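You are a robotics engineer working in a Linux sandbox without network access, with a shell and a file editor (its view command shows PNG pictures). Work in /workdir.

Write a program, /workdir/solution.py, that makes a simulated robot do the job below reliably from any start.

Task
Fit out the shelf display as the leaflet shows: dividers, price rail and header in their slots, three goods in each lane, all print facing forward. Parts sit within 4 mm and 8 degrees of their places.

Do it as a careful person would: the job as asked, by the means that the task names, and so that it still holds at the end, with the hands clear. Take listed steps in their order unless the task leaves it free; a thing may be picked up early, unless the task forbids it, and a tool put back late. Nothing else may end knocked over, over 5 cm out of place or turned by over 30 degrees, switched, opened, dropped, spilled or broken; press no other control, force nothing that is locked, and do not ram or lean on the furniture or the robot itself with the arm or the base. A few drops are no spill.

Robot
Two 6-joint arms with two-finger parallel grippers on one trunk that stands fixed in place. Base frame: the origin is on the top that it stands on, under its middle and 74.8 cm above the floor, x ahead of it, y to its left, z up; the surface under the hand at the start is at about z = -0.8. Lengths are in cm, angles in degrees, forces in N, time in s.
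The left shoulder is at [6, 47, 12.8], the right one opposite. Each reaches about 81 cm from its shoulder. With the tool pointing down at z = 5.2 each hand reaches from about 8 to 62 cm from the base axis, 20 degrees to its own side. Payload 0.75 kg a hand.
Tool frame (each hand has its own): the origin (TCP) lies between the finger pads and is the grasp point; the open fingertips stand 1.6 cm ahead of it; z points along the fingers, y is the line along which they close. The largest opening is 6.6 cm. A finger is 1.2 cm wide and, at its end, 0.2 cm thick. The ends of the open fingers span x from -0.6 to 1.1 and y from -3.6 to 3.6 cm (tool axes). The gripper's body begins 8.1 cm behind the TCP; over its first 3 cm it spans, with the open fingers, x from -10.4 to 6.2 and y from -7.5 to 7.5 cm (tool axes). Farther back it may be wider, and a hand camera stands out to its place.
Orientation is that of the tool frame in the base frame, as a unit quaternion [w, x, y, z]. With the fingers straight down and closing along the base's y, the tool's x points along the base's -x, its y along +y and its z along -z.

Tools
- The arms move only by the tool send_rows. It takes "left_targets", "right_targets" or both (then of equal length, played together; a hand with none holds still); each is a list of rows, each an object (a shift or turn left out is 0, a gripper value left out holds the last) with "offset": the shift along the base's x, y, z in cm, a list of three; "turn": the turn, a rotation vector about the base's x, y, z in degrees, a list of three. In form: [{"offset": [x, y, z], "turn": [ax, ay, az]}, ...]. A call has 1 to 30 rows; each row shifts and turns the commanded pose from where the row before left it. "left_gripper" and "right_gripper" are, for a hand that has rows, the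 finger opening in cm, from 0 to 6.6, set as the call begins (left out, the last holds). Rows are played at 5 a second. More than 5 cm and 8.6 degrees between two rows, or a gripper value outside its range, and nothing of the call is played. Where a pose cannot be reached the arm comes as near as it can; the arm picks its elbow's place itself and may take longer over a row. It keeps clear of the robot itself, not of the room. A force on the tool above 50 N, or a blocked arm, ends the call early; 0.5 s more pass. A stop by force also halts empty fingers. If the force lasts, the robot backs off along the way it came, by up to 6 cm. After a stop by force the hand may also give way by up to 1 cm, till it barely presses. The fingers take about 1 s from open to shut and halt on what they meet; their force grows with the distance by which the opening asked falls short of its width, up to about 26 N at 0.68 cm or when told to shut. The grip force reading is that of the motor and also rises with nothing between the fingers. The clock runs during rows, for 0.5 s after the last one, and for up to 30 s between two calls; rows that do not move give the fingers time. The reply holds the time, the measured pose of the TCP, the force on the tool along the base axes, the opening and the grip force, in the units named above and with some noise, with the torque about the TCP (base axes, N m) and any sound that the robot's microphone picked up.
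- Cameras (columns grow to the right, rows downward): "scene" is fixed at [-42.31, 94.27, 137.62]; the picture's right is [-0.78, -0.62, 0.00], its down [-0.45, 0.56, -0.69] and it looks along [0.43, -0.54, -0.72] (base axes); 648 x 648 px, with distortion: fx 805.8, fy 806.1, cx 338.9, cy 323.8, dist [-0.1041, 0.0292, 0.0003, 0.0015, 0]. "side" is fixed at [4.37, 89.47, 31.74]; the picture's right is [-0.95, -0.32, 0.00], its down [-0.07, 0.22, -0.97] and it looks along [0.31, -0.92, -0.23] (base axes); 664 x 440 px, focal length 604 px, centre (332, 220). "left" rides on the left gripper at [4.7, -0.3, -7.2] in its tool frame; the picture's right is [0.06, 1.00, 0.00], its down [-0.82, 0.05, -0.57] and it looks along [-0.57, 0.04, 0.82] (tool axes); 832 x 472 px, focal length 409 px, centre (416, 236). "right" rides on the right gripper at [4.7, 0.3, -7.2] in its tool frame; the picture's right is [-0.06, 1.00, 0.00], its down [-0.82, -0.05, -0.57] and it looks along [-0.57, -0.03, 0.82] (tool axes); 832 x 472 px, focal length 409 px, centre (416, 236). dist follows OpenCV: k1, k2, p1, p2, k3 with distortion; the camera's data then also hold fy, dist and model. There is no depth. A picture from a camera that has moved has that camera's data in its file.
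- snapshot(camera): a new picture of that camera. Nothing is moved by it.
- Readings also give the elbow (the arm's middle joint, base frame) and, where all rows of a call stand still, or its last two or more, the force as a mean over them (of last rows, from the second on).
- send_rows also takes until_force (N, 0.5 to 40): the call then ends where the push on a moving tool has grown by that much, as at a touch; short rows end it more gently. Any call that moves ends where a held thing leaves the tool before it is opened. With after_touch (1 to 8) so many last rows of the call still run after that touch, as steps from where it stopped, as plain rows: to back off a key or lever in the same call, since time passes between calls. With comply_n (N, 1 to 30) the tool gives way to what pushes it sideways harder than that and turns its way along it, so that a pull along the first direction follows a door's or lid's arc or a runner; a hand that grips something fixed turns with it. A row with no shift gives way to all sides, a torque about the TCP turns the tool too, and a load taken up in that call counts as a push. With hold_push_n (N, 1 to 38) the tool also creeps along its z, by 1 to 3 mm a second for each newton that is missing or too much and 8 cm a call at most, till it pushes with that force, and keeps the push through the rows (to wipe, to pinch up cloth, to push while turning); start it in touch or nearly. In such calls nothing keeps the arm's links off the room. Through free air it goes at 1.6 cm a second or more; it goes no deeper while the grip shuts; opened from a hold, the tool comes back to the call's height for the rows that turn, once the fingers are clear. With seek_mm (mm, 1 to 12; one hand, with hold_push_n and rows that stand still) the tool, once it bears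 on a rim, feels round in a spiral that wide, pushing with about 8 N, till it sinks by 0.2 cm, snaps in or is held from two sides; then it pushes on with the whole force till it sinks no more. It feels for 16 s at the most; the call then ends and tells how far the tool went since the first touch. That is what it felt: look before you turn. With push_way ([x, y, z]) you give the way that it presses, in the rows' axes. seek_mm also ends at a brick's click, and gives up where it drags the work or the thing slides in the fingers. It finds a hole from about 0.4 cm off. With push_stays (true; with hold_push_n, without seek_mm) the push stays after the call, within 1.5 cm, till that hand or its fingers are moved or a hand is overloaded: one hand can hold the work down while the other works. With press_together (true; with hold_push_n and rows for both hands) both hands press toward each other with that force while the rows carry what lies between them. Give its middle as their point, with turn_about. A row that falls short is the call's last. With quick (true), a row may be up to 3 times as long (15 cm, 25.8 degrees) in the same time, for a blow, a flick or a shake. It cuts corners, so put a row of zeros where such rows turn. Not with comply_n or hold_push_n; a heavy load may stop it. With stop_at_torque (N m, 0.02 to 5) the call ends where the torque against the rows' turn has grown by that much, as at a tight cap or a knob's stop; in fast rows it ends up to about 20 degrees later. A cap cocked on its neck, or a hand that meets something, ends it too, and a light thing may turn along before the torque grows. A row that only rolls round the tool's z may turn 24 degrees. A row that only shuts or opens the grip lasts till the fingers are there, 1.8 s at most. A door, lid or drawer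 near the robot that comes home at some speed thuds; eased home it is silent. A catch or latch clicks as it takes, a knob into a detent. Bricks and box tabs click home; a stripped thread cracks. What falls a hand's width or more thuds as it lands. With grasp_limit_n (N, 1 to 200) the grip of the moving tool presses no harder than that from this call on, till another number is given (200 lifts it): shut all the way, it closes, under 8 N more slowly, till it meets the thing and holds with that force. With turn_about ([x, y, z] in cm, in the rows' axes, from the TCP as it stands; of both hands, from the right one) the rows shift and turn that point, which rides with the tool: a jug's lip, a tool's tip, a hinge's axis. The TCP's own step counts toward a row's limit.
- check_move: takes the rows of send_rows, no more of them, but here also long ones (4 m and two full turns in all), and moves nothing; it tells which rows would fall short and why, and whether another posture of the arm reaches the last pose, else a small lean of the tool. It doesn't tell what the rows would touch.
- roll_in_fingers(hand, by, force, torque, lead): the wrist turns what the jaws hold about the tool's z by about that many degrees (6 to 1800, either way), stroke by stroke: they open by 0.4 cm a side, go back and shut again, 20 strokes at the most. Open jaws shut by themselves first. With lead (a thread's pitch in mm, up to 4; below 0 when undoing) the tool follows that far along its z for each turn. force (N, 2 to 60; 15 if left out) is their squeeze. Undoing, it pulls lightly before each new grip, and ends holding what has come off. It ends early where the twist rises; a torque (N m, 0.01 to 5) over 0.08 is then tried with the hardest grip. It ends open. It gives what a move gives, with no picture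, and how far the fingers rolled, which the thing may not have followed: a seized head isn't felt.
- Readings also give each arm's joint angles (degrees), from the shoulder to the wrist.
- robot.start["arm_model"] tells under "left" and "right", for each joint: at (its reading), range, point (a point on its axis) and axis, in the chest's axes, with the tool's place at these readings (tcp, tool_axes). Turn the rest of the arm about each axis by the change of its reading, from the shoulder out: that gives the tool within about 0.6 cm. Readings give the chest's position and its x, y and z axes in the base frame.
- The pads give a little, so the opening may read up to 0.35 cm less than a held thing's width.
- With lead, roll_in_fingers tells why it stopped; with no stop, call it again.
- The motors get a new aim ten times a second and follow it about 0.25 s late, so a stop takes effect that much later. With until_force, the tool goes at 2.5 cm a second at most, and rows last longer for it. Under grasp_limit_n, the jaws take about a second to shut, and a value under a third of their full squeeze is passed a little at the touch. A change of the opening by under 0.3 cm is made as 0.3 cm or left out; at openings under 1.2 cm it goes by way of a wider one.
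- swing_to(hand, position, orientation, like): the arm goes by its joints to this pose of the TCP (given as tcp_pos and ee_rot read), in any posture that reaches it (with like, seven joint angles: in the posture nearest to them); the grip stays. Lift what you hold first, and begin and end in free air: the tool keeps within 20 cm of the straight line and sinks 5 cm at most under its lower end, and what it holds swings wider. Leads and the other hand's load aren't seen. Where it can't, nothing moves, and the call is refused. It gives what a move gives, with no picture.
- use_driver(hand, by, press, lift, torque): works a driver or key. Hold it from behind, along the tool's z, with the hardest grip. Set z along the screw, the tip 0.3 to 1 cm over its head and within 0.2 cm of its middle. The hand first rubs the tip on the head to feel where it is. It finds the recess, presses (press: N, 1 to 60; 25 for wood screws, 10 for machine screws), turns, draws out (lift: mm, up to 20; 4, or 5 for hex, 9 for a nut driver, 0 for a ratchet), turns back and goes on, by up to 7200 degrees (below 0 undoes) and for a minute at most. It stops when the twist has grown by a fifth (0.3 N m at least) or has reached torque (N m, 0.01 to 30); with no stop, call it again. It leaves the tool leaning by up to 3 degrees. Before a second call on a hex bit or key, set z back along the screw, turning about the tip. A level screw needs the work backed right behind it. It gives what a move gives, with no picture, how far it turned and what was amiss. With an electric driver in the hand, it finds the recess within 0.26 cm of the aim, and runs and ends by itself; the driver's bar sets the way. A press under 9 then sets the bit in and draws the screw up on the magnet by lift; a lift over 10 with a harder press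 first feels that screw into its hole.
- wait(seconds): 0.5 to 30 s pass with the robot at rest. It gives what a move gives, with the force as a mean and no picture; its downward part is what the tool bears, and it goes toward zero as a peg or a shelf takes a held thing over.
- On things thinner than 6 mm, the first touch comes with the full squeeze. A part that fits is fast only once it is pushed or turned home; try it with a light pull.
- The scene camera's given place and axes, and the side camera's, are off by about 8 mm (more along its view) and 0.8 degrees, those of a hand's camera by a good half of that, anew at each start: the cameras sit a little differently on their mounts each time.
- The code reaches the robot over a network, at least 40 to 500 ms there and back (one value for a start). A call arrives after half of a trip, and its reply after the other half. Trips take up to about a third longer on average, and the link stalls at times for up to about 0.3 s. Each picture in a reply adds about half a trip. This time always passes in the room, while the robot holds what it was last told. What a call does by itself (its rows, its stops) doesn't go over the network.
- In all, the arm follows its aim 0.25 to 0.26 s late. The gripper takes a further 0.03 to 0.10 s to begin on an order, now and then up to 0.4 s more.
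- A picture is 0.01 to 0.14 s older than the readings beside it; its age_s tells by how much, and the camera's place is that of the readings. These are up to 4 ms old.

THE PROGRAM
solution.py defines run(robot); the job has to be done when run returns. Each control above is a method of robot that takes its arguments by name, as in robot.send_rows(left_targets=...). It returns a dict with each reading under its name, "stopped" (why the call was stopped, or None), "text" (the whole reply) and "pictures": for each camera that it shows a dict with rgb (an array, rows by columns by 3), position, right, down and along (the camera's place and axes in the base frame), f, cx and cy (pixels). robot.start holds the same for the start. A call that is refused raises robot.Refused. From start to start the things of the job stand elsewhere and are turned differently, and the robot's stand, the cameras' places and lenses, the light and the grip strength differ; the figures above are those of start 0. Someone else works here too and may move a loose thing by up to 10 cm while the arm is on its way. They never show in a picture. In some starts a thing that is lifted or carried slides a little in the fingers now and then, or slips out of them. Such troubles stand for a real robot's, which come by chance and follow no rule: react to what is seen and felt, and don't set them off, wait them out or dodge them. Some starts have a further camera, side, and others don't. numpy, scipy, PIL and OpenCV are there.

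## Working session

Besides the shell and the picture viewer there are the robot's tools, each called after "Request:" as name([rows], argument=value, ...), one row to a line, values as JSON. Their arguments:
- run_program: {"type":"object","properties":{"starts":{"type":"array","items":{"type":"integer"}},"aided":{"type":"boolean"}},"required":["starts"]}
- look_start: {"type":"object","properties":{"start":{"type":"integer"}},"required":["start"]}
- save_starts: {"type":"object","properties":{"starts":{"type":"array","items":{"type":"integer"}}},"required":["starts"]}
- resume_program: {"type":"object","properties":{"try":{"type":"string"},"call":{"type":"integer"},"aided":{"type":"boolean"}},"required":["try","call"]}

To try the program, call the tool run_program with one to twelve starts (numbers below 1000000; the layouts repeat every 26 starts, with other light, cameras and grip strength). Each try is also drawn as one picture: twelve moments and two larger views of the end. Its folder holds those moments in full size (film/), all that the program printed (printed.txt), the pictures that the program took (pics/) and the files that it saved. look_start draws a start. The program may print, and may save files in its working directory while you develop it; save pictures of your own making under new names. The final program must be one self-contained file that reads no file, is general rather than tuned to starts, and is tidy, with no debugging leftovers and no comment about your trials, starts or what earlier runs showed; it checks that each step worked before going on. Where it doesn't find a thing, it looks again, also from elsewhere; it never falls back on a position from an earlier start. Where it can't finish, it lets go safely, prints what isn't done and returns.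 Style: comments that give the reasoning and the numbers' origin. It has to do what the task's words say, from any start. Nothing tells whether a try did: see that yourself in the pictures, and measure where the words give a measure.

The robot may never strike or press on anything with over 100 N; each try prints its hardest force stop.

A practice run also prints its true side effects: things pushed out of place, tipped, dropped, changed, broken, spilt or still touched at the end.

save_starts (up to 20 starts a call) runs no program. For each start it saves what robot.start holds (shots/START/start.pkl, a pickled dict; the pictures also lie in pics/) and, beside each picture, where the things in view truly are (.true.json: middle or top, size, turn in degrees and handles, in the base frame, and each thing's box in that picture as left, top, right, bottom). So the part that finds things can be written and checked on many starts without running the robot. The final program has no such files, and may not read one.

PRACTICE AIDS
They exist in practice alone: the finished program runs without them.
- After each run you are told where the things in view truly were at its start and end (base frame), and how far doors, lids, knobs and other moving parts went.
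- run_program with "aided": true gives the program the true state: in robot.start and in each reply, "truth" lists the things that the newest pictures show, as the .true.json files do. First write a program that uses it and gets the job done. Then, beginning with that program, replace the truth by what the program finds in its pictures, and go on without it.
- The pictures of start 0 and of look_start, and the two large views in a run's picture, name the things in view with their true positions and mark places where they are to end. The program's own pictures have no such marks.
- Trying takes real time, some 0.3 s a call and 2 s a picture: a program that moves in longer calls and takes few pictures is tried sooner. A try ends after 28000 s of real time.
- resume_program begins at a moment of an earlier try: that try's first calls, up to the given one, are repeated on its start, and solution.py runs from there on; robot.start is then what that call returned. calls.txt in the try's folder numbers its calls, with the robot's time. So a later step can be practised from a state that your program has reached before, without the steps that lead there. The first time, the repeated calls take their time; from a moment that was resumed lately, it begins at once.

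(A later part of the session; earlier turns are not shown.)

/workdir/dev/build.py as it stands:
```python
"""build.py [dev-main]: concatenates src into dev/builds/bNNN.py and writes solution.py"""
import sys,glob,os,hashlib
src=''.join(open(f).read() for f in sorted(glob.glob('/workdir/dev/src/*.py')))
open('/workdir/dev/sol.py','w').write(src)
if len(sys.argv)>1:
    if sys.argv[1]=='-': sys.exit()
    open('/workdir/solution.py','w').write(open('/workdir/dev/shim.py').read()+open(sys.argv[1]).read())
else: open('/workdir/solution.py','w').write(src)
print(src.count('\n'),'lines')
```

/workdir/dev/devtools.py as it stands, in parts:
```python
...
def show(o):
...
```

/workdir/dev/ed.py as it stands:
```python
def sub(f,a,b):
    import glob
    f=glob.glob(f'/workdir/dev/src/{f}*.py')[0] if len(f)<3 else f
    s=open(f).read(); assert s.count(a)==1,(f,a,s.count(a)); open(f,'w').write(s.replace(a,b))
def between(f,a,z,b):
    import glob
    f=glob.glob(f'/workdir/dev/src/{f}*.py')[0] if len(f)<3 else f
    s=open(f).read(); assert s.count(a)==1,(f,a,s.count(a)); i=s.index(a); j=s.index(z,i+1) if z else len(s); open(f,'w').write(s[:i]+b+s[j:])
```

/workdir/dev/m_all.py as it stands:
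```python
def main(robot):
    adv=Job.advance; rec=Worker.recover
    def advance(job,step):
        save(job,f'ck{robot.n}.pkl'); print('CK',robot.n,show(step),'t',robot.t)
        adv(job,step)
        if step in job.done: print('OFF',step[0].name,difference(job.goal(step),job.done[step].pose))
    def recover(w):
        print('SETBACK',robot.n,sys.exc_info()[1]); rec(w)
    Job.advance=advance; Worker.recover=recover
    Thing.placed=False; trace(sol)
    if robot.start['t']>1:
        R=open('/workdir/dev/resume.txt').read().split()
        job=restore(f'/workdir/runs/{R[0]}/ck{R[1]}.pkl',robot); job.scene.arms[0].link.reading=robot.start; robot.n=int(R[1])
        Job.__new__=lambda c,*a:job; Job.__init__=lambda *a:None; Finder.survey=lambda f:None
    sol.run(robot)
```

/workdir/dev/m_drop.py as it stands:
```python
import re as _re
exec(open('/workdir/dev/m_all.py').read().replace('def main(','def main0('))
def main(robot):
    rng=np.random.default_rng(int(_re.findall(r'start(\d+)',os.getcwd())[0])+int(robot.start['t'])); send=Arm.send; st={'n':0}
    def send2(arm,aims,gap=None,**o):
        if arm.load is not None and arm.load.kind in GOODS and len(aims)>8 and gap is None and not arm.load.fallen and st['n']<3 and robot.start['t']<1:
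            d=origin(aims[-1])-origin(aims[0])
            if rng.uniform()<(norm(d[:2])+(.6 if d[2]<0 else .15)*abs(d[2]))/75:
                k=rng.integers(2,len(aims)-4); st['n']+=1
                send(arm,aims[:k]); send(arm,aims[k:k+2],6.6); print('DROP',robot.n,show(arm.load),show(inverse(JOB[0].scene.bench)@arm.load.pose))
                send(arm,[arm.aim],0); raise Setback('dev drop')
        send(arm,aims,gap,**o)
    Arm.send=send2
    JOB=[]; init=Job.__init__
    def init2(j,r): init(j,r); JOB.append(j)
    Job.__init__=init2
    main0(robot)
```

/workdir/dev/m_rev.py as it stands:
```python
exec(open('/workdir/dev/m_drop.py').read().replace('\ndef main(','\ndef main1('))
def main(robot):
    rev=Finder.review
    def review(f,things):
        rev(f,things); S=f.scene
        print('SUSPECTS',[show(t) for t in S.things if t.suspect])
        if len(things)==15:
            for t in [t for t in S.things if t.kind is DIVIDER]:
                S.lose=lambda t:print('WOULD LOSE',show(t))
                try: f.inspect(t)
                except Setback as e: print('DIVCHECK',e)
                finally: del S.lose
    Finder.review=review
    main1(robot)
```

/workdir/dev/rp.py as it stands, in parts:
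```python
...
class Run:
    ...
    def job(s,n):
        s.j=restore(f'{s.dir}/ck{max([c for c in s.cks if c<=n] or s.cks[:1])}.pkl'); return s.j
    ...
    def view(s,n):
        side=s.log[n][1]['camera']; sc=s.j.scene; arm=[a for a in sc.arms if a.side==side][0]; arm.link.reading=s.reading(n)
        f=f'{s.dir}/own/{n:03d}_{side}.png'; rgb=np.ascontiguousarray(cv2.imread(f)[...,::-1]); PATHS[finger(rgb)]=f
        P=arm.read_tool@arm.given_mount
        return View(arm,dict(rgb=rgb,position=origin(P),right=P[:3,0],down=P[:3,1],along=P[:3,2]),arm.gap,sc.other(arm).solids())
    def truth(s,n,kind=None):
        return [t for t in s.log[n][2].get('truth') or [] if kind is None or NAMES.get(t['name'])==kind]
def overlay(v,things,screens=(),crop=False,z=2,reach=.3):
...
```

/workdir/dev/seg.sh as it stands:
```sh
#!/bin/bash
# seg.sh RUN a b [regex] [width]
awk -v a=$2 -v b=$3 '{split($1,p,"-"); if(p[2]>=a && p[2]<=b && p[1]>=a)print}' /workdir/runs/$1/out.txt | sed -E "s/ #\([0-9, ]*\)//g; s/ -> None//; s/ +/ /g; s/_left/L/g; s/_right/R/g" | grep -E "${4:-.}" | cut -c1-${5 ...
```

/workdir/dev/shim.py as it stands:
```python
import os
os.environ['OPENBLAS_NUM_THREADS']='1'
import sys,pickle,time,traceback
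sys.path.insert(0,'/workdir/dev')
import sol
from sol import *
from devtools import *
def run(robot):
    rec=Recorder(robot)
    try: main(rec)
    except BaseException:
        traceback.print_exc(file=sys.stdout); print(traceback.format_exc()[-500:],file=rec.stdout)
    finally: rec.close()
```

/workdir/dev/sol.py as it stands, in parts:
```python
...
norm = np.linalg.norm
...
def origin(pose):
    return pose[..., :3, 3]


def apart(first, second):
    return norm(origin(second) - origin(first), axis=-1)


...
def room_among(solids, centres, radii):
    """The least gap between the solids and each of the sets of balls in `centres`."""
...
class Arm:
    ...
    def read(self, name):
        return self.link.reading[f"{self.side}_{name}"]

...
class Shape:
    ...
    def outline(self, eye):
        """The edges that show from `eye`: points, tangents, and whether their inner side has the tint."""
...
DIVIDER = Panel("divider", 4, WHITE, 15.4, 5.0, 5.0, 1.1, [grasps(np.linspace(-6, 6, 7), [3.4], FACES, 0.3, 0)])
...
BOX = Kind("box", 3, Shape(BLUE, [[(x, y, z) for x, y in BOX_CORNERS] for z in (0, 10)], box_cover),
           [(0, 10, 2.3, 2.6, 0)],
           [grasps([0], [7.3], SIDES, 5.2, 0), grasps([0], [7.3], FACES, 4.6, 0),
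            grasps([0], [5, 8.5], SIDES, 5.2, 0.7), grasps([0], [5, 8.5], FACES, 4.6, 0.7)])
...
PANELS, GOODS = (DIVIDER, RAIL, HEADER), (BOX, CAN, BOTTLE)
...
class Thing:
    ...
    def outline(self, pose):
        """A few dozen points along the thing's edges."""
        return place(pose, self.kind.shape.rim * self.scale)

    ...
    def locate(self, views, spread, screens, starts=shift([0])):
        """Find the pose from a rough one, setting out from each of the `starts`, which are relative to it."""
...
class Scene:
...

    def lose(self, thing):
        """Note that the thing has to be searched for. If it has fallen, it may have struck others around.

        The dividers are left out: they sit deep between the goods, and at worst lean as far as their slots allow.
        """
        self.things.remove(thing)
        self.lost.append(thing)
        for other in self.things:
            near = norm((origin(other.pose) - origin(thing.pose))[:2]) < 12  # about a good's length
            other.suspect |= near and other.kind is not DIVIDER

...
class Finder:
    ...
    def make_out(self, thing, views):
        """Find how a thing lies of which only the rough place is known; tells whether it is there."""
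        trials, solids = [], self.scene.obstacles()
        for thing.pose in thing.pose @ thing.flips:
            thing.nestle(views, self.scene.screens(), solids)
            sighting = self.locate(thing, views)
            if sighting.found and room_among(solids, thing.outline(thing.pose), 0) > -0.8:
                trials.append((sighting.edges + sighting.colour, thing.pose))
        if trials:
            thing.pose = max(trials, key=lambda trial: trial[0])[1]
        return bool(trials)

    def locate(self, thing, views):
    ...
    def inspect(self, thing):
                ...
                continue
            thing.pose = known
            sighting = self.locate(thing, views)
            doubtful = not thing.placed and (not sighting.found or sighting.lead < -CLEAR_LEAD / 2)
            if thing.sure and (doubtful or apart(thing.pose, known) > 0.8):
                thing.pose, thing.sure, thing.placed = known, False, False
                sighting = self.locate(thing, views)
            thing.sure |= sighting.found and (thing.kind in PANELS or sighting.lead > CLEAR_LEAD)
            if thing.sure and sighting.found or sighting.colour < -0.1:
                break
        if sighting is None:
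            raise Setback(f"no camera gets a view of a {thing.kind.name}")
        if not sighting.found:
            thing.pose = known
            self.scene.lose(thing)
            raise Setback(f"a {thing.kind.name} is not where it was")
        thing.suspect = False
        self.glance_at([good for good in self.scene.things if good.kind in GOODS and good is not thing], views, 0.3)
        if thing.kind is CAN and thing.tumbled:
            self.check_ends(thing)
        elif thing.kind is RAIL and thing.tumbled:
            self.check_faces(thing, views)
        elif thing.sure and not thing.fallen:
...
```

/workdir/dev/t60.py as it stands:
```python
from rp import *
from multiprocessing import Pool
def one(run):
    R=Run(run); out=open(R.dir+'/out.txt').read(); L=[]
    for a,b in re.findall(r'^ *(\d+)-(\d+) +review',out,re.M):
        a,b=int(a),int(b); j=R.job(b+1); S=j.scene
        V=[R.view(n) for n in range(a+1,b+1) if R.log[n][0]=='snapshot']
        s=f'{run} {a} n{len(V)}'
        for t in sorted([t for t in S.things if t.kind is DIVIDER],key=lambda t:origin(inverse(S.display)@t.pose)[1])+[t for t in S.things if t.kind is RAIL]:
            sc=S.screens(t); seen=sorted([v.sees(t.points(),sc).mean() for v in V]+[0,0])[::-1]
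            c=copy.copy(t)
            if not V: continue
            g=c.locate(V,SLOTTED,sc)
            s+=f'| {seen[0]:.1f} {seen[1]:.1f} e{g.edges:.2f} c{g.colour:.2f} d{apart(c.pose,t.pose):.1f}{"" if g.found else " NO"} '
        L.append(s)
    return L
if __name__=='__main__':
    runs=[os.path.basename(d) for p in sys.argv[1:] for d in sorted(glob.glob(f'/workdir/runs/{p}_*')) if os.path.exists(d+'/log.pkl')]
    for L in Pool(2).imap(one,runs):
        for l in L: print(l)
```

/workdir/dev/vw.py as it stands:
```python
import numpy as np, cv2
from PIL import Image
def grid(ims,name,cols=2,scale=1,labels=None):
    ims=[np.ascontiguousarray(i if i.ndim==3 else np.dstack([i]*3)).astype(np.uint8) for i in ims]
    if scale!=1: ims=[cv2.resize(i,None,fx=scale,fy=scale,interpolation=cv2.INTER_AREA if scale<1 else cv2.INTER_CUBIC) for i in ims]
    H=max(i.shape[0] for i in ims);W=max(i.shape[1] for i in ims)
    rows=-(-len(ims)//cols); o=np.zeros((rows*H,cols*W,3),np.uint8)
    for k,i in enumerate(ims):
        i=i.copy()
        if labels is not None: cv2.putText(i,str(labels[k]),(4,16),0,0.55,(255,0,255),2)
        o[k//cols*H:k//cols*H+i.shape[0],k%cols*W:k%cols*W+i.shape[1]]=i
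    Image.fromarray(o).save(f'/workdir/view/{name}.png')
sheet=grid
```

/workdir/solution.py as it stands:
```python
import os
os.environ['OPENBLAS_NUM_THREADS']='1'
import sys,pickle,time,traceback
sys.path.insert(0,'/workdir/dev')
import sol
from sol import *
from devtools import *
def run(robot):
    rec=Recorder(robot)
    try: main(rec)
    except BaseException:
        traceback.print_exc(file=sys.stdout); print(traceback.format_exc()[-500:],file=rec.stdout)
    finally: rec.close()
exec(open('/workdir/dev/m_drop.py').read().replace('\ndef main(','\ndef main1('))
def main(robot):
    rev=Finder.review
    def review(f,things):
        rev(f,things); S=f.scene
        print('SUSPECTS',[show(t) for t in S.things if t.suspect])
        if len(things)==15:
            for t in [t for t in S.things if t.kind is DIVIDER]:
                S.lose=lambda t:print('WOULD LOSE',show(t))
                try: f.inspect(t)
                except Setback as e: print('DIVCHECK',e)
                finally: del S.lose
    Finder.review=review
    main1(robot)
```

```bash
cd /workdir/dev; python3 jd.py 051 2>&1 | grep -v "note" | cut -c1-150; grep -hE "^(SUSPECTS|WOULD|DIVCHECK)" ../runs/051_*/out.txt | cut -c1-150; grep -hE "^ *[0-9]+-[0-9]+ +review" ../runs/051_*/out.txt | awk '{printf $1" "}'; python3 - <<'EOF'
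from rp import *
for s in (20,6,14,19):
    R=Run(f'051_start{s}'); last=None; print('\n',s,re.findall(r'^DROP (\d+ \w+<[^>]*>)',open(R.dir+'/out.txt').read(),re.M))
    for n in sorted(R.log):
        for t in R.log[n][2].get('truth') or []:
            if 'leaf' in t['name']:
                c=np.array(t['centre'])
                if last is None or norm(c-last)>.08: print(n,c.round(1),end=' | '); last=c
EOF
```

```text
== 051_start3 DONE worst hea14:0.27 box11:0.20 can13:0.20[ 0.26 -0.04  0.  ] ang 4(bot) ['calls 1000']
    SB dev drop [419, 598, 604] 
== 051_start4 DONE worst box11:0.15 box5:0.13 can13:0.08[0.11 0.11 0.  ] ang 5(bot) ['calls 1061']
    SB dev drop [489, 717] 
    SB a box is not where it was [524] 
== 051_start6 DONE worst can13:0.18 bot12:0.17 box11:0.13[ 0.11 -0.14 -0.02] ang 3(bot) ['calls 930']
    SB dev drop [301, 370, 559] 
== 051_start9 DONE worst can7:0.17 can13:0.17 bot6:0.15[-0.   -0.17  0.01] ang 1(div) ['calls 951']
    SB dev drop [388, 470, 569] 
== 051_start14 DONE worst can7:0.24 box5:0.18 box11:0.13[-0.2   0.12  0.04] ang 2(bot) ['calls 1184']
    SB dev drop [392, 645, 815] 
    SB the fingers found no hold on a bottle [477] 
    SB a bottle is not where it was [572] 
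    SB the right arm stopped: stopped in row 8 (right hand): the he [669] 
== 051_start19 DONE worst hea14:0.28 box5:0.19 box8:0.11[ 0.28 -0.03  0.03] ang 2(hea) ['calls 1029']
    SB dev drop [299, 484, 609] 
    SB the left arm stopped: stopped in row 11 (left hand): the hel [717] 
== 051_start20 FAIL  ['calls 929']
    SB dev drop [345, 373, 496] 
    SB something holds the right hand up [531, 547, 562, 577] 
    SB there is no way to get a box to its place [709, 718, 731, 742] 24
== 051_start22 DONE worst box8:0.17 bot6:0.14 bot9:0.13[-0.16  0.03  0.02] ang 4(bot) ['calls 1018']
    SB dev drop [333, 403, 472] 
    SB a can has moved [703] 
SUSPECTS []
SUSPECTS []
SUSPECTS ['box<35.93 -8.26 1.04 h2.6 l0.0>']
SUSPECTS ['box<41.38 -7.81 0.99 h3.5 l0.0>']
SUSPECTS []
SUSPECTS []
SUSPECTS []
SUSPECTS ['box<29.63 -4.12 1.39 h3.4 l0.0>', 'box<40.40 -3.10 1.43 h5.0 l0.0>']
SUSPECTS []
SUSPECTS ['box<39.34 -6.22 1.12 h4.1 l0.0>']
SUSPECTS ['can<34.43 -9.31 1.32 h-4.5 l0.0>']
SUSPECTS []
SUSPECTS []
SUSPECTS ['can<28.66 -0.63 1.61 h3.6 l0.0>']
1089-1101 1165-1179 951-963 1000-1013 908-921 999-1011 926-940 974-985 993-1006 1038-1049 861-872 912-924 879-890 925-938 
 20 ['344 box<36.05 -16.95 15.46 h52.9 l0.3>', '372 box<32.57 -22.33 12.72 h-15.2 l0.4>', '495 bottle<38.36 -12.24 17.25 h-19.6 l0.6>']
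1 [ 54.3 -13.2  13.2] | 495 [ 56.  -12.9  13.2] | 
 6 ['300 box<43.09 -27.66 18.71 h27.7 l6.7>', '369 bottle<32.52 -24.54 16.72 h120.5 l10.6>', '558 box<35.23 -40.55 18.43 h-88.9 l3.4>']
1 [ 55.9 -16.4  12. ] | 300 [ 57.2 -16.3  12. ] | 369 [ 57.7 -16.2  12. ] | 
 14 ['391 bottle<48.35 -26.39 17.60 h19.5 l1.8>', '644 bottle<50.03 -38.36 13.58 h-61.5 l0.1>', '814 bottle<50.00 -28.48 16.60 h-48.9 l0.9>']
1 [61.9 -9.  13.7] | 392 [62.2 -8.9 13.7] | 
 19 ['298 box<40.57 -13.55 20.35 h9.8 l3.1>', '483 bottle<22.95 2.28 16.36 h-25.3 l1.0>', '608 can<43.98 -16.96 18.34 h-18.7 l0.7>']
1 [59.1 -3.5 11.7] | 298 [59.2 -3.5 11.7] | 
```

```bash
cd /workdir/dev; for d in ../runs/051_*; do awk '/^SUSPECTS/{n++} n==2' $d/out.txt | grep "locate divider" | sed -E 's/.*-> \[([-0-9.]+),([-0-9.]+),.*/\1 \2/' | awk '{printf "%.2f/%.2f ",$1,$2}'; echo; done; bash seg.sh 051_start20 496 760 " (pick|set_down|let_down|nudge|search|inspect box|blocker) " 175 | head -36; python3 - <<'EOF'
from rp import *
R=Run('051_start20'); j=R.job(720); S=j.scene
for n in (525,531,547,705): print(n,[(t['name'][:8],np.round(t['centre'],1).tolist(),t['tilt'],t['yaw']) for t in R.truth(n) if -30<t['centre'][1]<-15])
print([show(t) for t in S.things if t.kind in GOODS]); print(show(S.display))
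sn=[n for n in R.log if R.log[n][0]=='snapshot' and 698<n<720]; print(sn)
B=[t for t in S.things if t.kind is BOX]
sheet([cv2.resize(overlay(R.view(n),B,()),None,fx=.38,fy=.38,interpolation=cv2.INTER_AREA) for n in sn[-4:]],'a',2,1)
EOF
```

```text
 513-521 search [bottle] [[-6.027,23.973],[-21.767,8.233]] [] 3 -> [515R,517R,519R,521R] (7.7s)
 525-531 pick bottle<38.54 -19.22 1.63 h8.3 l90.2> [right,<-0.00 0.31 5.49 h-90.0 l130.0>,4.294,0.062] -> !! Setback('something holds the right hand up') 
 539-547 pick bottle<39.41 -19.11 1.75 h1.5 l90.9> [right,<0.00 0.78 7.11 h90.0 l120.0>,4.294,0.903] -> !! Setback('something holds the right hand up') 
 555-562 pick bottle<40.37 -18.85 1.69 h1.1 l90.5> [right,<-0.00 0.54 5.34 h-90.0 l110.0>,4.294,0.062] -> !! Setback('something holds the right hand up') 
 570-577 pick bottle<41.54 -18.58 1.77 h-0.1 l90.8> [right,<-0.00 1.33 7.52 h-90.0 l100.0>,4.294,2.303] -> !! Setback('something holds the right hand up') 
 585-598 pick bottle<42.21 -18.37 1.72 h-1.7 l90.7> [right,<-0.19 0.72 11.71 h105.0 l100.0>,2.529,12.250] (1.4s)
 598-618 set_down right <13.19 -2.15 -0.79 h-14.2 l0.0> (4.8s)
 625-637 pick bottle<13.17 -2.07 -0.70 h-8.8 l0.0> [left,<0.00 0.57 7.60 h90.0 l160.0>,4.294,0.000] 
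 637-655 set_down left <34.93 0.97 0.73 h-2.5 l0.0> (1.4s)
 670-680 pick can<15.25 -11.28 -0.77 h-24.5 l0.0> [right,<0.11 0.19 10.01 h60.0 l170.0>,4.580,0.000] 
 680-695 set_down right <34.66 -5.33 0.73 h-2.5 l0.0> (1.6s)
 705-705 blocker box<29.05 -20.32 -0.81 h84.2 l0.0> <29.50 -11.41 0.73 h-2.5 l0.0> [box<29.05 -20.32 -0.81 h84.2 l0.0>,can<46.14 -43.02 -0.87 h93.2 l0.0>,can<19.77 -23.65 -0.7
 714-714 blocker box<29.06 -20.25 -0.84 h84.6 l0.0> <29.50 -11.41 0.73 h-2.5 l0.0> [box<29.06 -20.25 -0.84 h84.6 l0.0>,can<46.14 -43.02 -0.87 h93.2 l0.0>,can<19.77 -23.65 -0.7
 727-727 blocker box<29.04 -20.29 -0.83 h85.2 l0.0> <29.50 -11.41 0.73 h-2.5 l0.0> [box<29.04 -20.29 -0.83 h85.2 l0.0>,can<46.14 -43.02 -0.87 h93.2 l0.0>,can<19.83 -23.64 -0.7
 737-737 blocker box<29.00 -20.32 -0.83 h84.6 l0.0> <29.50 -11.41 0.73 h-2.5 l0.0> [box<29.00 -20.32 -0.83 h84.6 l0.0>,can<46.14 -43.02 -0.87 h93.2 l0.0>,can<19.83 -23.64 -0.7
 747-747 blocker box<29.01 -20.31 -0.82 h83.4 l0.0> <29.50 -11.41 0.73 h-2.5 l0.0> [box<29.01 -20.31 -0.82 h83.4 l0.0>,can<46.14 -43.02 -0.87 h93.2 l0.0>,can<19.83 -23.64 -0.7
 756-756 blocker box<28.99 -20.29 -0.81 h84.9 l0.0> <29.50 -11.41 0.73 h-2.5 l0.0> [box<28.99 -20.29 -0.81 h84.9 l0.0>,can<46.14 -43.02 -0.87 h93.2 l0.0>,can<19.83 -23.64 -0.7
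525 [('dish soa', [39.5, -26.1, 1.7], 90, 10.0), ('scouring', [20.0, -23.6, 5.1], 0, 52.0), ('soap pad', [34.4, -26.6, 1.5], 90, 5.0), ('soap pad', [29.3, -20.4, 4.1], 0, -6.0)]
531 [('dish soa', [40.0, -26.0, 1.7], 90, 179.0), ('scouring', [20.0, -23.6, 5.1], 0, 52.0), ('soap pad', [35.3, -25.5, 1.5], 90, 3.0), ('soap pad', [29.3, -20.4, 4.1], 0, -6.0)]
547 [('dish soa', [40.9, -25.7, 1.7], 90, 178.0), ('scouring', [20.0, -23.6, 5.1], 0, 52.0), ('soap pad', [36.2, -24.4, 1.5], 90, 2.0), ('soap pad', [29.3, -20.4, 4.1], 0, -6.0)]
705 [('scouring', [20.0, -23.6, 5.1], 0, 52.0), ('soap pad', [37.8, -22.7, 1.5], 90, 0.0), ('soap pad', [29.3, -20.4, 4.1], 0, -6.0)]
['box<29.06 -20.25 -0.84 h84.6 l0.0>', 'can<34.65 -5.38 0.74 h-1.9 l0.0>', 'can<46.14 -43.02 -0.87 h93.2 l0.0>', 'can<19.77 -23.65 -0.76 h141.5 l0.0>', 'bottle<15.03 -31.79 -0.67 h37.6 l0.0>', 'bottle<46.68 -52.71 -0.70 h-153.7 l0.0>', 'box<29.10 -20.31 -0.85 h85.4 l0.0>', 'box<34.49 -11.55 0.65 h-2.3 l0.0>', 'bottle<34.90 0.86 0.83 h0.3 l0.0>']
<29.77 -5.12 0.73 h-2.5 l0.0>
[701, 703, 705, 707, 709, 712, 714, 716, 718]
```

View /workdir/view/a.png

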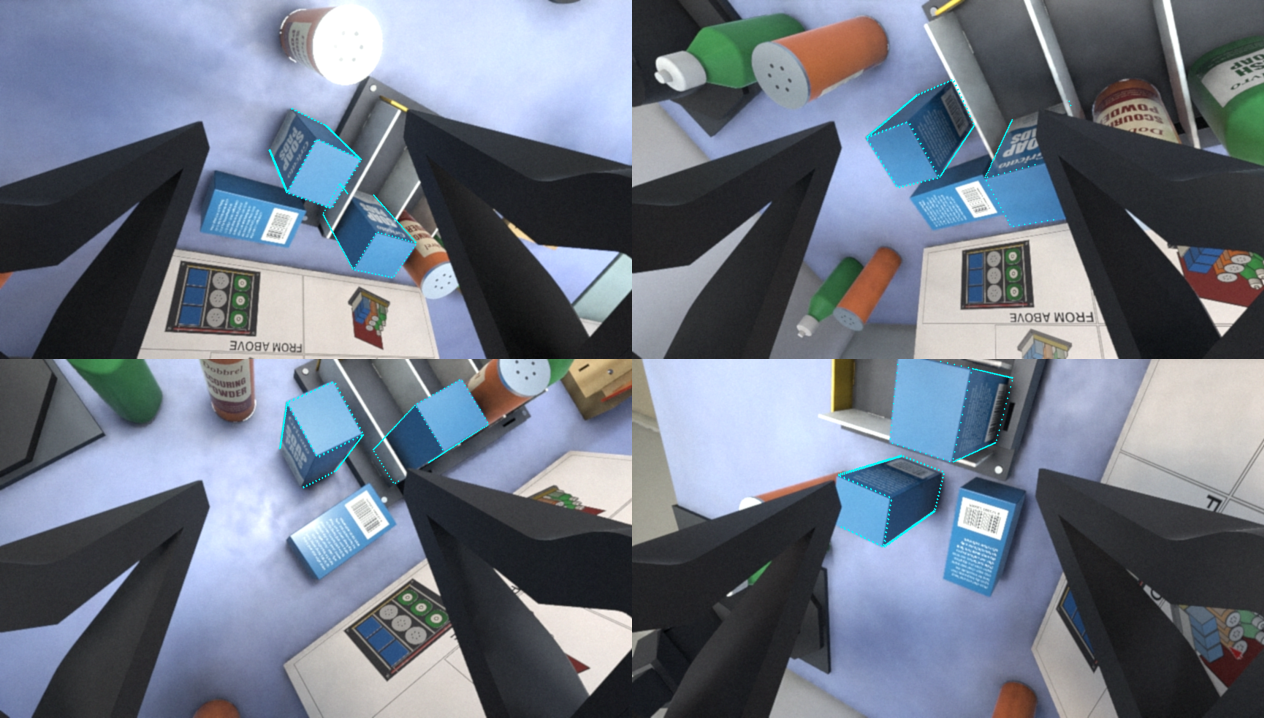

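```bash
cd /workdir/dev; bash seg.sh 051_start20 345 440 "locate box|make_out|search|pick|inspect" 190 | grep -v "box<26.[0-9]* -37" | head -48; for d in ../runs/051_*; do awk '/^SUSPECTS/{n++} n==2' $d/out.txt | grep -E "locate (shelf )?div" | head -2| cut -c1-170; done | head -4
```

```text
 351-351 locate box<30.25 -20.42 -0.82 h91.9 l0.0> [349R,351R] [34] -> [0.553,0.384,0.054,True] <30.27 -20.40 -0.80 h92.6 l0.0> (0.5s)
 346-351 inspect box<30.25 -20.42 -0.82 h91.9 l0.0> (1.0s)
 357-357 locate box<35.83 -23.46 10.44 h-31.5 l164.3> [353R,355R,357R] [35] -> [0.158,0.002,0.035,False] <35.70 -21.64 0.49 h-85.8 l8.6> (1.3s)
 357-357 locate box<35.70 -21.64 0.49 h-85.8 l8.6> [353R,355R,357R] [35] -> [0.157,-0.003,0.042,False] <35.80 -21.72 0.46 h-85.6 l8.2> 
 357-357 locate box<36.47 -26.17 -0.35 h47.2 l10.6> [353R,355R,357R] [35] -> [0.268,0.126,0.010,False] <39.05 -26.49 9.33 h-57.8 l174.5> (1.4s)
 357-357 locate box<39.05 -26.49 9.33 h-57.8 l174.5> [353R,355R,357R] [35] -> [0.271,0.125,0.011,False] <39.01 -26.54 9.33 h-68.0 l174.8> 
 357-357 make_out box<35.09 -24.66 9.08 h-31.6 l153.7> [353R,355R,357R] -> False (4.0s)
 357-357 locate box<33.76 -21.90 8.93 h-97.6 l164.6> [353R,355R,357R] [35] -> [0.218,-0.090,0.014,False] <30.03 -20.75 0.15 h-24.0 l12.3> (1.1s)
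 357-357 locate box<30.03 -20.75 0.15 h-24.0 l12.3> [353R,355R,357R] [35] -> [0.220,-0.058,0.035,False] <30.05 -20.77 0.20 h-23.8 l12.2> 
 357-357 locate box<30.65 -19.95 0.79 h-120.1 l14.2> [353R,355R,357R] [35] -> [0.576,0.129,-0.027,True] <30.54 -20.49 -0.93 h-86.9 l1.0> (1.3s)
 357-357 locate box<30.54 -20.49 -0.93 h-86.9 l1.0> [353R,355R,357R] [35] -> [0.411,0.123,-0.018,True] <30.15 -20.49 -0.85 h-87.9 l0.8> 
 357-357 locate box<30.15 -20.49 -0.85 h-87.9 l0.0> [353R,355R,357R] [35] -> [0.489,0.127,0.017,True] <30.30 -20.40 -0.90 h92.6 l0.0> (0.6s)
 357-357 make_out box<35.39 -23.74 14.70 h-139.5 l141.2> [353R,355R,357R] -> True (4.2s)
 351-357 search [box] [[-8.225,21.775],[-26.561,3.439]] [] 3 -> [353R,355R,357R] (9.5s)
 379-379 locate box<30.27 -20.40 -0.80 h92.6 l0.0> [377R,379R] [34] -> [0.587,0.066,0.049,True] <30.27 -20.33 -0.82 h92.2 l0.0> 
 374-379 inspect box<30.27 -20.40 -0.80 h92.6 l0.0> 
 379-383 inspect bottle<36.76 -32.54 -0.73 h-45.9 l0.0> (1.0s)
 387-387 locate box<30.30 -20.40 -0.90 h92.6 l0.0> [385R,387R] [34] -> [0.527,0.207,0.080,True] <30.18 -20.32 -0.82 h91.9 l0.5> (0.7s)
 387-387 locate box<30.18 -20.32 -0.82 h91.9 l0.5> [385R,387R] [34] -> [0.584,0.245,0.103,True] <30.23 -20.41 -0.83 h91.2 l0.4> 
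 387-387 locate box<30.23 -20.41 -0.83 h91.2 l0.0> [385R,387R] [34] -> [0.625,0.220,0.104,True] <30.32 -20.37 -0.79 h92.1 l0.0> 
 383-387 inspect box<30.30 -20.40 -0.90 h92.6 l0.0> (1.7s)
 393-393 locate box<29.01 -32.19 4.02 h166.5 l102.5> [389R,391R,393R] [35] -> [0.600,0.492,0.059,True] <29.75 -32.57 1.61 h-17.0 l90.6> (1.3s)
 393-393 locate box<29.75 -32.57 1.61 h-17.0 l90.6> [389R,391R,393R] [35] -> [0.604,0.500,0.061,True] <29.77 -32.54 1.59 h-17.1 l90.5> 
 393-393 locate box<27.82 -40.65 0.98 h-142.5 l48.0> [389R,391R,393R] [35] -> [0.308,0.423,0.026,True] <29.46 -32.13 3.45 h-13.2 l106.4> (1.3s)
 393-393 locate box<29.46 -32.13 3.45 h-13.2 l106.4> [389R,391R,393R] [35] -> [0.588,0.511,0.063,True] <29.79 -32.56 1.65 h-16.4 l91.7> 
 393-393 make_out box<30.77 -32.37 4.73 h141.1 l106.5> [389R,391R,393R] -> True (3.8s)
 387-393 search [box] [[-11.326,18.674],[-31.978,-1.978]] [] 3 -> [389R,391R,393R] (5.1s)
 397-397 locate box<29.77 -32.54 1.59 h-17.1 l90.5> [395R,397R] [35] -> [0.570,0.520,0.105,True] <29.78 -32.47 1.65 h-17.0 l90.3> (0.9s)
 397-397 locate box<29.78 -32.47 1.65 h-17.0 l90.3> [395R,397R] [35] -> [0.569,0.519,0.104,True] <29.79 -32.46 1.66 h-16.7 l90.4> 
 393-397 inspect box<29.77 -32.54 1.59 h-17.1 l90.5> (1.6s)
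 401-401 locate box<29.79 -32.46 1.66 h-16.7 l90.4> [399R,401R] [35] -> [0.585,0.499,0.084,True] <29.82 -32.52 1.70 h-17.1 l90.4> 
 397-401 inspect can<19.79 -23.70 -0.77 h142.7 l0.0> (1.2s)
 413-413 locate box<29.48 -32.53 17.31 h-17.0 l90.0> [411R,413L] [35] -> [0.670,0.301,-0.007,True] <29.49 -32.57 17.32 h-16.8 l89.9> 
 413-413 locate box<29.48 -32.53 17.31 h-17.0 l90.0> [411R,413L] [35] -> [0.681,0.306,0.002,True] <29.50 -32.58 17.29 h-17.1 l89.3> 
 413-413 locate box<29.48 -32.53 17.31 h-17.0 l90.0> [411R,413L] [35] -> [0.681,0.306,0.002,True] <29.50 -32.58 17.29 h-17.1 l89.3> 
 401-413 pick box<29.79 -32.46 1.66 h-16.7 l90.4> [right,<-0.00 0.31 5.49 h-90.0 l130.0>,4.390,0.062] (0.9s)
 419-419 locate box<31.46 -42.47 7.08 h43.4 l0.5> [417R,419L] [35] -> [0.667,0.585,0.006,True] <31.45 -42.41 7.03 h43.1 l0.4> 
 419-419 locate box<31.46 -42.47 7.08 h43.4 l0.5> [417R,419L] [35] -> [0.676,0.584,0.007,True] <31.43 -42.41 7.04 h43.1 l0.6> 
 419-419 locate box<31.46 -42.47 7.08 h43.4 l0.5> [417R,419L] [35] -> [0.657,0.589,0.007,True] <31.44 -42.39 7.03 h43.3 l0.9> 
 423-423 locate box<31.46 -42.58 6.83 h43.6 l0.5> [422L,423R] [35] -> [0.738,0.480,0.017,True] <31.48 -42.58 6.82 h43.2 l0.2> 
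 423-423 locate box<31.46 -42.58 6.83 h43.6 l0.5> [422L,423R] [35] -> [0.737,0.482,0.016,True] <31.45 -42.57 6.82 h43.1 l0.8> 
 423-423 locate box<31.46 -42.58 6.83 h43.6 l0.5> [422L,423R] [35] -> [0.721,0.473,0.015,True] <31.45 -42.52 6.82 h43.5 l1.1> 
 439-439 locate box<31.58 -42.52 -0.79 h43.5 l0.0> [437R,439R] [35] -> [0.563,0.401,0.023,True] <31.38 -42.53 -0.88 h42.9 l0.3> (1.0s)
 439-439 locate box<31.38 -42.53 -0.88 h42.9 l0.3> [437R,439R] [35] -> [0.568,0.406,0.022,True] <31.35 -42.51 -0.86 h43.7 l0.2> 
 439-439 locate box<31.35 -42.51 -0.86 h43.7 l0.0> [437R,439R] [35] -> [0.565,0.396,0.022,True] <31.32 -42.49 -0.86 h42.8 l0.0> 
```

```bash
cd /workdir/dev; cat > e46.py <<'EOF'
from ed import *
sub('g','''    def lose(self, thing):''','''    def doubled(self, thing):
        """Whether the thing has been fitted onto another of its kind, which fits just as well."""
        return any(apart(other.pose @ other.middle, thing.pose @ thing.middle) < 2.8
                   for other in self.things if other.kind is thing.kind and other is not thing)

    def lose(self, thing):''')
sub('i','''            sighting = self.locate(thing, views)
            if sighting.found and room_among(solids, thing.outline(thing.pose), 0) > -0.8:
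''','''            sighting = self.locate(thing, views)
            has_room = room_among(solids, thing.outline(thing.pose), 0) > -0.8 and not self.scene.doubled(thing)
            if sighting.found and has_room:
''')
sub('i','''        if not sighting.found:
            thing.pose = known
''','''        if not sighting.found or self.scene.doubled(thing):
            thing.pose = known
''')
EOF
PYTHONPATH=. python3 e46.py; python3 build.py -; python3 - <<'EOF'
from sol import *
for t in (False,True): print(origin(Thing(DIVIDER,np.eye(4),1,t).middle))
EOF
for d in ../runs/051_*; do awk '/^SUSPECTS/{n++} n==2' $d/out.txt | grep -E "locate +div" | sed -E 's/.*-> \[([-0-9.]+),([-0-9.]+),.*/\1 \2/' | awk '{printf "%.2f/%.2f ",$1,$2}'; echo; done
```

```text
[0. 0. 5.]
[0.         0.         2.17295963]
```

```bash
cd /workdir/dev; sed -i 's/apart(other.pose @ other.middle, thing.pose @ thing.middle) < 2.8/apart(other.pose @ thing.middle, thing.pose @ thing.middle) < 2.5/' src/g_scene.py; awk '/^SUSPECTS/{n++} n==2' ../runs/051_start3/out.txt | head -20 | cut -c1-170
```

```text
SUSPECTS ['box<29.63 -4.12 1.39 h3.4 l0.0>', 'box<40.40 -3.10 1.43 h5.0 l0.0>']
 974-985  review dict_values([<sol.Thing object at 0x7fe2 -> None (1.8s)
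 985-987    look right #(51, 3) [18,34] -> [987_right] 
 987-989    look right #(51, 3) [18,34] -> [989_right] 
 989-989    locate box<29.63 -4.12 1.39 h3.4 l0.0> [987_right,989_right] #(6, 6) [35] #(1, 4, 4) -> [0.425,0.568,0.024,True] <29.56 -4.06 1.39 h3.2 l0.0> 
 989-989     locate box<40.40 -3.10 1.43 h5.0 l0.0> [987_right,989_right] #(6, 6) [35] -> [0.512,0.533,-0.030,True] <40.34 -3.27 1.43 h4.0 l0.0> 
 989-989     locate bottle<28.31 9.63 1.46 h3.7 l0.0> [987_right,989_right] #(6, 6) [33] -> [0.465,0.248,0.048,True] <28.37 9.56 1.46 h2.9 l0.0> 
 989-989     locate can<28.96 2.68 1.52 h5.3 l0.0> [987_right,989_right] #(6, 6) [35] -> [0.535,0.202,0.045,True] <28.99 2.61 1.50 h5.4 l0.0> 
 989-989     locate box<34.96 -3.63 1.44 h5.4 l0.0> [987_right,989_right] #(6, 6) [35] -> [0.506,0.564,0.001,True] <34.91 -3.75 1.44 h4.4 l0.0> 
 985-989   inspect box<29.63 -4.12 1.39 h3.4 l0.0> -> None (0.6s)
 989-991    look right #(51, 3) [18,34] -> [991_right] 
 991-993    look right #(51, 3) [18,34] -> [993_right] 
 993-993    locate box<40.40 -3.10 1.43 h5.0 l0.0> [991_right,993_right] #(6, 6) [35] #(1, 4, 4) -> [0.435,0.550,0.001,True] <40.24 -3.10 1.48 h6.5 l0.0> 
 993-993     locate box<29.56 -4.06 1.39 h3.2 l0.0> [991_right,993_right] #(6, 6) [35] -> [0.571,0.510,-0.001,True] <29.43 -3.90 1.40 h4.3 l0.0> 
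 993-993     locate can<28.96 2.68 1.52 h5.3 l0.0> [991_right,993_right] #(6, 6) [35] -> [0.592,0.197,-0.006,True] <28.91 2.68 1.55 h5.3 l0.0> 
 993-993     locate can<34.35 3.29 1.48 h5.0 l0.0> [991_right,993_right] #(6, 6) [35] -> [0.567,0.179,-0.007,True] <34.32 3.36 1.49 h5.0 l0.0> 
 993-993     locate can<39.80 3.71 1.47 h5.1 l0.0> [991_right,993_right] #(6, 6) [35] -> [0.560,0.119,-0.016,True] <39.74 3.78 1.51 h5.3 l0.0> 
 993-993     locate box<34.96 -3.63 1.44 h5.4 l0.0> [991_right,993_right] #(6, 6) [35] -> [0.509,0.463,-0.011,True] <34.85 -3.55 1.45 h5.4 l0.0> 
 989-993   inspect box<40.40 -3.10 1.43 h5.0 l0.0> -> None (0.7s)
 985-993  catch_up  -> None (1.4s)
```

```bash
cd /workdir/dev; python3 build.py -; sed -i 's/g=c.locate(V,SLOTTED,sc)/g=c.locate(V,MEASURED,sc)/' t60.py; OPENBLAS_NUM_THREADS=1 python3 t60.py 051
```

```text
051_start14 1089 n4| 0.7 0.5 e0.65 c0.62 d0.1 | 1.0 0.3 e0.61 c0.76 d0.2 | 1.0 0.9 e0.64 c0.78 d0.1 | 1.0 0.9 e0.58 c0.81 d0.2 | 0.9 0.8 e0.80 c0.16 d0.1 
051_start14 1165 n4| 0.7 0.0 e0.69 c0.59 d0.1 | 1.0 0.4 e0.69 c0.54 d0.2 | 1.0 0.4 e0.55 c0.58 d0.1 | 0.9 0.9 e0.70 c0.74 d0.2 | 0.8 0.6 e0.76 c0.05 d0.0 
051_start19 951 n4| 1.0 0.8 e0.66 c0.71 d0.1 | 0.4 0.3 e0.50 c-0.16 d0.1 | 1.0 0.8 e0.59 c0.77 d0.1 | 0.9 0.8 e0.70 c0.80 d0.3 | 0.9 0.7 e0.83 c0.47 d0.1 
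051_start19 1000 n4| 1.0 1.0 e0.63 c0.67 d0.1 | 0.6 0.4 e0.62 c0.24 d0.0 | 1.0 1.0 e0.55 c0.62 d0.6 | 1.0 1.0 e0.55 c0.83 d0.1 | 0.9 0.9 e0.79 c0.54 d0.1 
051_start22 908 n4| 1.0 0.9 e0.56 c0.81 d0.0 | 0.9 0.6 e0.58 c0.69 d0.1 | 1.0 0.2 e0.80 c0.75 d0.1 | 0.9 0.8 e0.67 c0.63 d0.1 | 0.9 0.6 e0.71 c-0.03 d0.0 
051_start22 999 n4| 0.8 0.8 e0.62 c0.60 d0.1 | 1.0 0.4 e0.62 c0.48 d0.1 | 1.0 0.3 e0.62 c0.63 d0.2 | 1.0 1.0 e0.56 c0.81 d0.2 | 0.9 0.7 e0.77 c0.51 d0.0 
051_start3 926 n4| 1.0 1.0 e0.55 c0.32 d0.3 | 1.0 0.3 e0.58 c0.33 d0.1 | 1.0 0.9 e0.58 c0.66 d0.1 | 1.0 0.9 e0.57 c-0.73 d0.4 NO | 0.9 0.9 e0.71 c0.12 d0.1 
051_start3 974 n4| 1.0 0.9 e0.66 c0.77 d0.3 | 1.0 0.5 e0.50 c0.36 d0.3 | 1.0 0.2 e0.61 c0.62 d0.4 | 1.0 0.1 e0.49 c0.72 d0.1 | 0.9 0.7 e0.74 c0.29 d0.1 
051_start4 993 n4| 1.0 0.7 e0.64 c0.69 d0.1 | 0.6 0.2 e0.48 c-0.14 d0.1 | 1.0 0.8 e0.65 c0.75 d0.2 | 1.0 1.0 e0.51 c0.73 d0.3 | 0.9 0.7 e0.73 c0.15 d0.1 
051_start4 1038 n4| 1.0 0.1 e0.67 c0.87 d0.1 | 0.5 0.1 e0.52 c0.39 d0.1 | 1.0 0.1 e0.65 c0.75 d0.1 | 1.0 0.8 e0.61 c0.83 d0.1 | 0.9 0.9 e0.76 c0.51 d0.1 
051_start6 861 n4| 1.0 1.0 e0.54 c0.63 d0.0 | 0.8 0.1 e0.52 c0.78 d0.0 | 1.0 0.1 e0.62 c0.84 d0.1 | 0.9 0.1 e0.67 c0.82 d0.2 | 0.9 0.5 e0.68 c0.22 d0.1 
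051_start6 912 n4| 1.0 1.0 e0.58 c0.33 d0.1 | 1.0 0.1 e0.65 c0.35 d0.2 | 0.9 0.3 e0.58 c0.64 d0.1 | 0.9 0.9 e0.73 c0.83 d0.1 | 0.7 0.4 e0.76 c0.17 d0.2 
051_start9 879 n4| 0.8 0.6 e0.62 c0.69 d0.1 | 0.8 0.5 e0.62 c0.46 d0.1 | 1.0 0.7 e0.59 c0.69 d0.4 | 1.0 0.7 e0.58 c0.84 d0.3 | 0.9 0.7 e0.76 c0.02 d0.1 
051_start9 925 n4| 1.0 0.8 e0.58 c0.79 d0.0 | 0.9 0.1 e0.45 c0.59 d0.2 | 0.9 0.3 e0.41 c0.64 d0.1 | 1.0 0.1 e0.64 c0.85 d0.1 | 0.9 0.7 e0.71 c0.24 d0.0 
```

```bash
cd /workdir/dev; cat > e47.py <<'EOF'
from ed import *
sub('i','if thing.sure and sighting.found or sighting.colour < -0.1:','if thing.sure and sighting.found or sighting.colour < -0.1 and not thing.placed:')
EOF
PYTHONPATH=. python3 e47.py; sed -i 's/len(things)==15/True/' m_rev.py; python3 build.py m_all.py; ls ../runs/049_start3/ck10*.pkl | xargs -n1 basename | tr '\n' ' '
```

```text
2482 lines
ck1008.pkl ck1029.pkl ck1035.pkl ck1047.pkl ck109.pkl ck1093.pkl 
```

```bash
cd /workdir/dev; echo "049_start3 1029" > resume.txt
```

```text
(no output)
```

Request:
resume_program(try="049_start3", call=1029, aided=true)

```text
start 3: the program ran to its end; ended at 3603 s after 416 calls; force stops 0; side effects: none; picture: runs/052_start3/film.png
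truly, at the start (base frame, cm): shelf divider middle [25.9, 37.6, 3.5], turned 5.0 degrees; shelf divider middle [26.2, 33.5, 3.5], turned 5.0 degrees; shelf divider middle [26.6, 29.4, 3.5], turned 5.0 degrees; shelf divider middle [26.9, 25.2, 3.5], turned 5.0 degrees; price rail middle [38.9, 32.5, 2.3], turned -85.0 degrees; header board middle [43.8, 32.9, 10.8], turned -85.0 degrees; dish soap bottle middle [30.1, -39.7, 7.2], turned 22.0 degrees; dish soap bottle middle [18.6, -32.7, 7.2], turned 168.0 degrees; dish soap bottle middle [25.1, -23.5, 7.2], turned -139.0 degrees; scouring powder can middle [12.8, -2.8, 6.0], turned 63.0 degrees; scouring powder can middle [35.0, -18.1, 6.0], turned 138.0 degrees; scouring powder can middle [44.6, -17.6, 6.0], turned 58.0 degrees; soap pad box middle [43.4, -39.8, 5.0], turned -13.0 degrees; soap pad box middle [20.1, -14.4, 5.0], turned 56.0 degrees; soap pad box middle [52.7, -33.8, 5.0], turned -7.0 degrees; leaflet middle [59.5, 2.1, 12.9], turned -85.0 degrees
truly, at the end (base frame, cm): shelf divider middle [33.5, 13.2, 3.5], turned -175.0 degrees; shelf divider middle [34.1, 6.2, 3.5], turned 5.0 degrees; shelf divider middle [34.7, -0.4, 3.5], turned 5.0 degrees; shelf divider middle [35.2, -7.2, 3.5], turned 5.0 degrees; price rail middle [25.9, 2.3, 2.3], turned -85.0 degrees; header board middle [42.8, 3.7, 10.8], turned -85.0 degrees; dish soap bottle middle [28.3, 9.2, 8.8], turned -84.0 degrees; dish soap bottle middle [33.8, 9.8, 8.8], turned -84.0 degrees; dish soap bottle middle [39.0, 10.2, 8.8], turned -85.0 degrees; scouring powder can middle [34.3, 3.0, 7.7], turned -85.0 degrees; scouring powder can middle [39.5, 3.4, 7.7], turned -85.0 degrees; scouring powder can middle [28.9, 2.6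, 7.7], turned -85.0 degrees; soap pad box middle [29.4, -4.2, 6.6], turned -84.0 degrees; soap pad box middle [40.2, -3.4, 6.6], turned -86.0 degrees; soap pad box middle [34.9, -3.8, 6.6], turned -86.0 degrees
```

```bash
cd /workdir/dev; python3 jd.py 052 | cut -c1-160; bash seg.sh 052_start3 1029 1500 " (pick|set_down|let_down|nudge|search|insert|hand_over|review) " 150 | head -40
```

```text
== 052_start3 DONE worst hea14:0.33 bot12:0.24 box11:0.23[-0.33  0.02 -0.  ] ang 180(div) ['calls 1445']
1034-1047 review dict_values([<sol.Thing object at 0x7fd5 (1.7s)
1051-1060 pick header<43.80 33.14 3.46 h5.0 l0.1> [left,<0.00 2.79 16.08 h90.0 l140.0>,0.311,0.111] 
1060-1093 insert left <43.11 4.09 3.51 h4.9 l0.0> (2.4s)
1093-1106 review dict_values([<sol.Thing object at 0x7fd5 (1.8s)
1116-1130 search [divider] [[-14.913,15.087],[-4.798,25.202]] [] 3 -> [1118L,1120L,1125L,1127L,1130L] (6.5s)
1165-1182 pick divider<17.26 14.48 0.89 h-49.0 l87.5> [left,<-1.98 -0.48 2.59 h90.0 l90.0>,5.186,0.000] (0.9s)
1182-1196 hand_over divider<17.20 14.50 18.12 h-49.2 l86.4> [13.576,[left,<-0.93 -0.30 2.59 h90.0 l90.8>,5.186,0.000],<29.96 -17.83 22.69 h-74.1 l40.9
1196-1212 hand_over divider<30.03 -17.68 22.99 h-74.2 l40.7> [5.789,[right,<-0.00 6.93 3.94 h90.0 l140.0>,0.311,1.000],<27.89 12.58 24.51 h179.2 l2.8>
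1212-1259 insert left <25.82 37.94 1.48 h95.0 l0.0> (2.4s)
1271-1284 pick bottle<28.52 9.76 1.53 h6.4 l0.0> [left,<-0.57 0.33 13.40 h150.0 l150.0>,2.748,3.000] 
1284-1302 set_down left <15.82 -9.63 -0.22 h-31.5 l0.0> (5.2s)
1308-1323 pick divider<25.93 37.91 1.48 h95.0 l0.4> [left,<0.00 6.79 4.06 h90.0 l160.0>,0.311,1.000] (1.4s)
1323-1376 insert left <33.44 13.56 1.44 h94.9 l0.0> (1.7s)
1389-1401 pick bottle<16.20 -9.72 -0.11 h-34.9 l0.0> [left,<-0.57 0.33 13.40 h150.0 l150.0>,2.748,3.000] 
1401-1415 set_down left <28.43 9.69 1.44 h4.9 l0.0> (1.1s)
1420-1431 review dict_values([<sol.Thing object at 0x7fd5 (1.8s)
```

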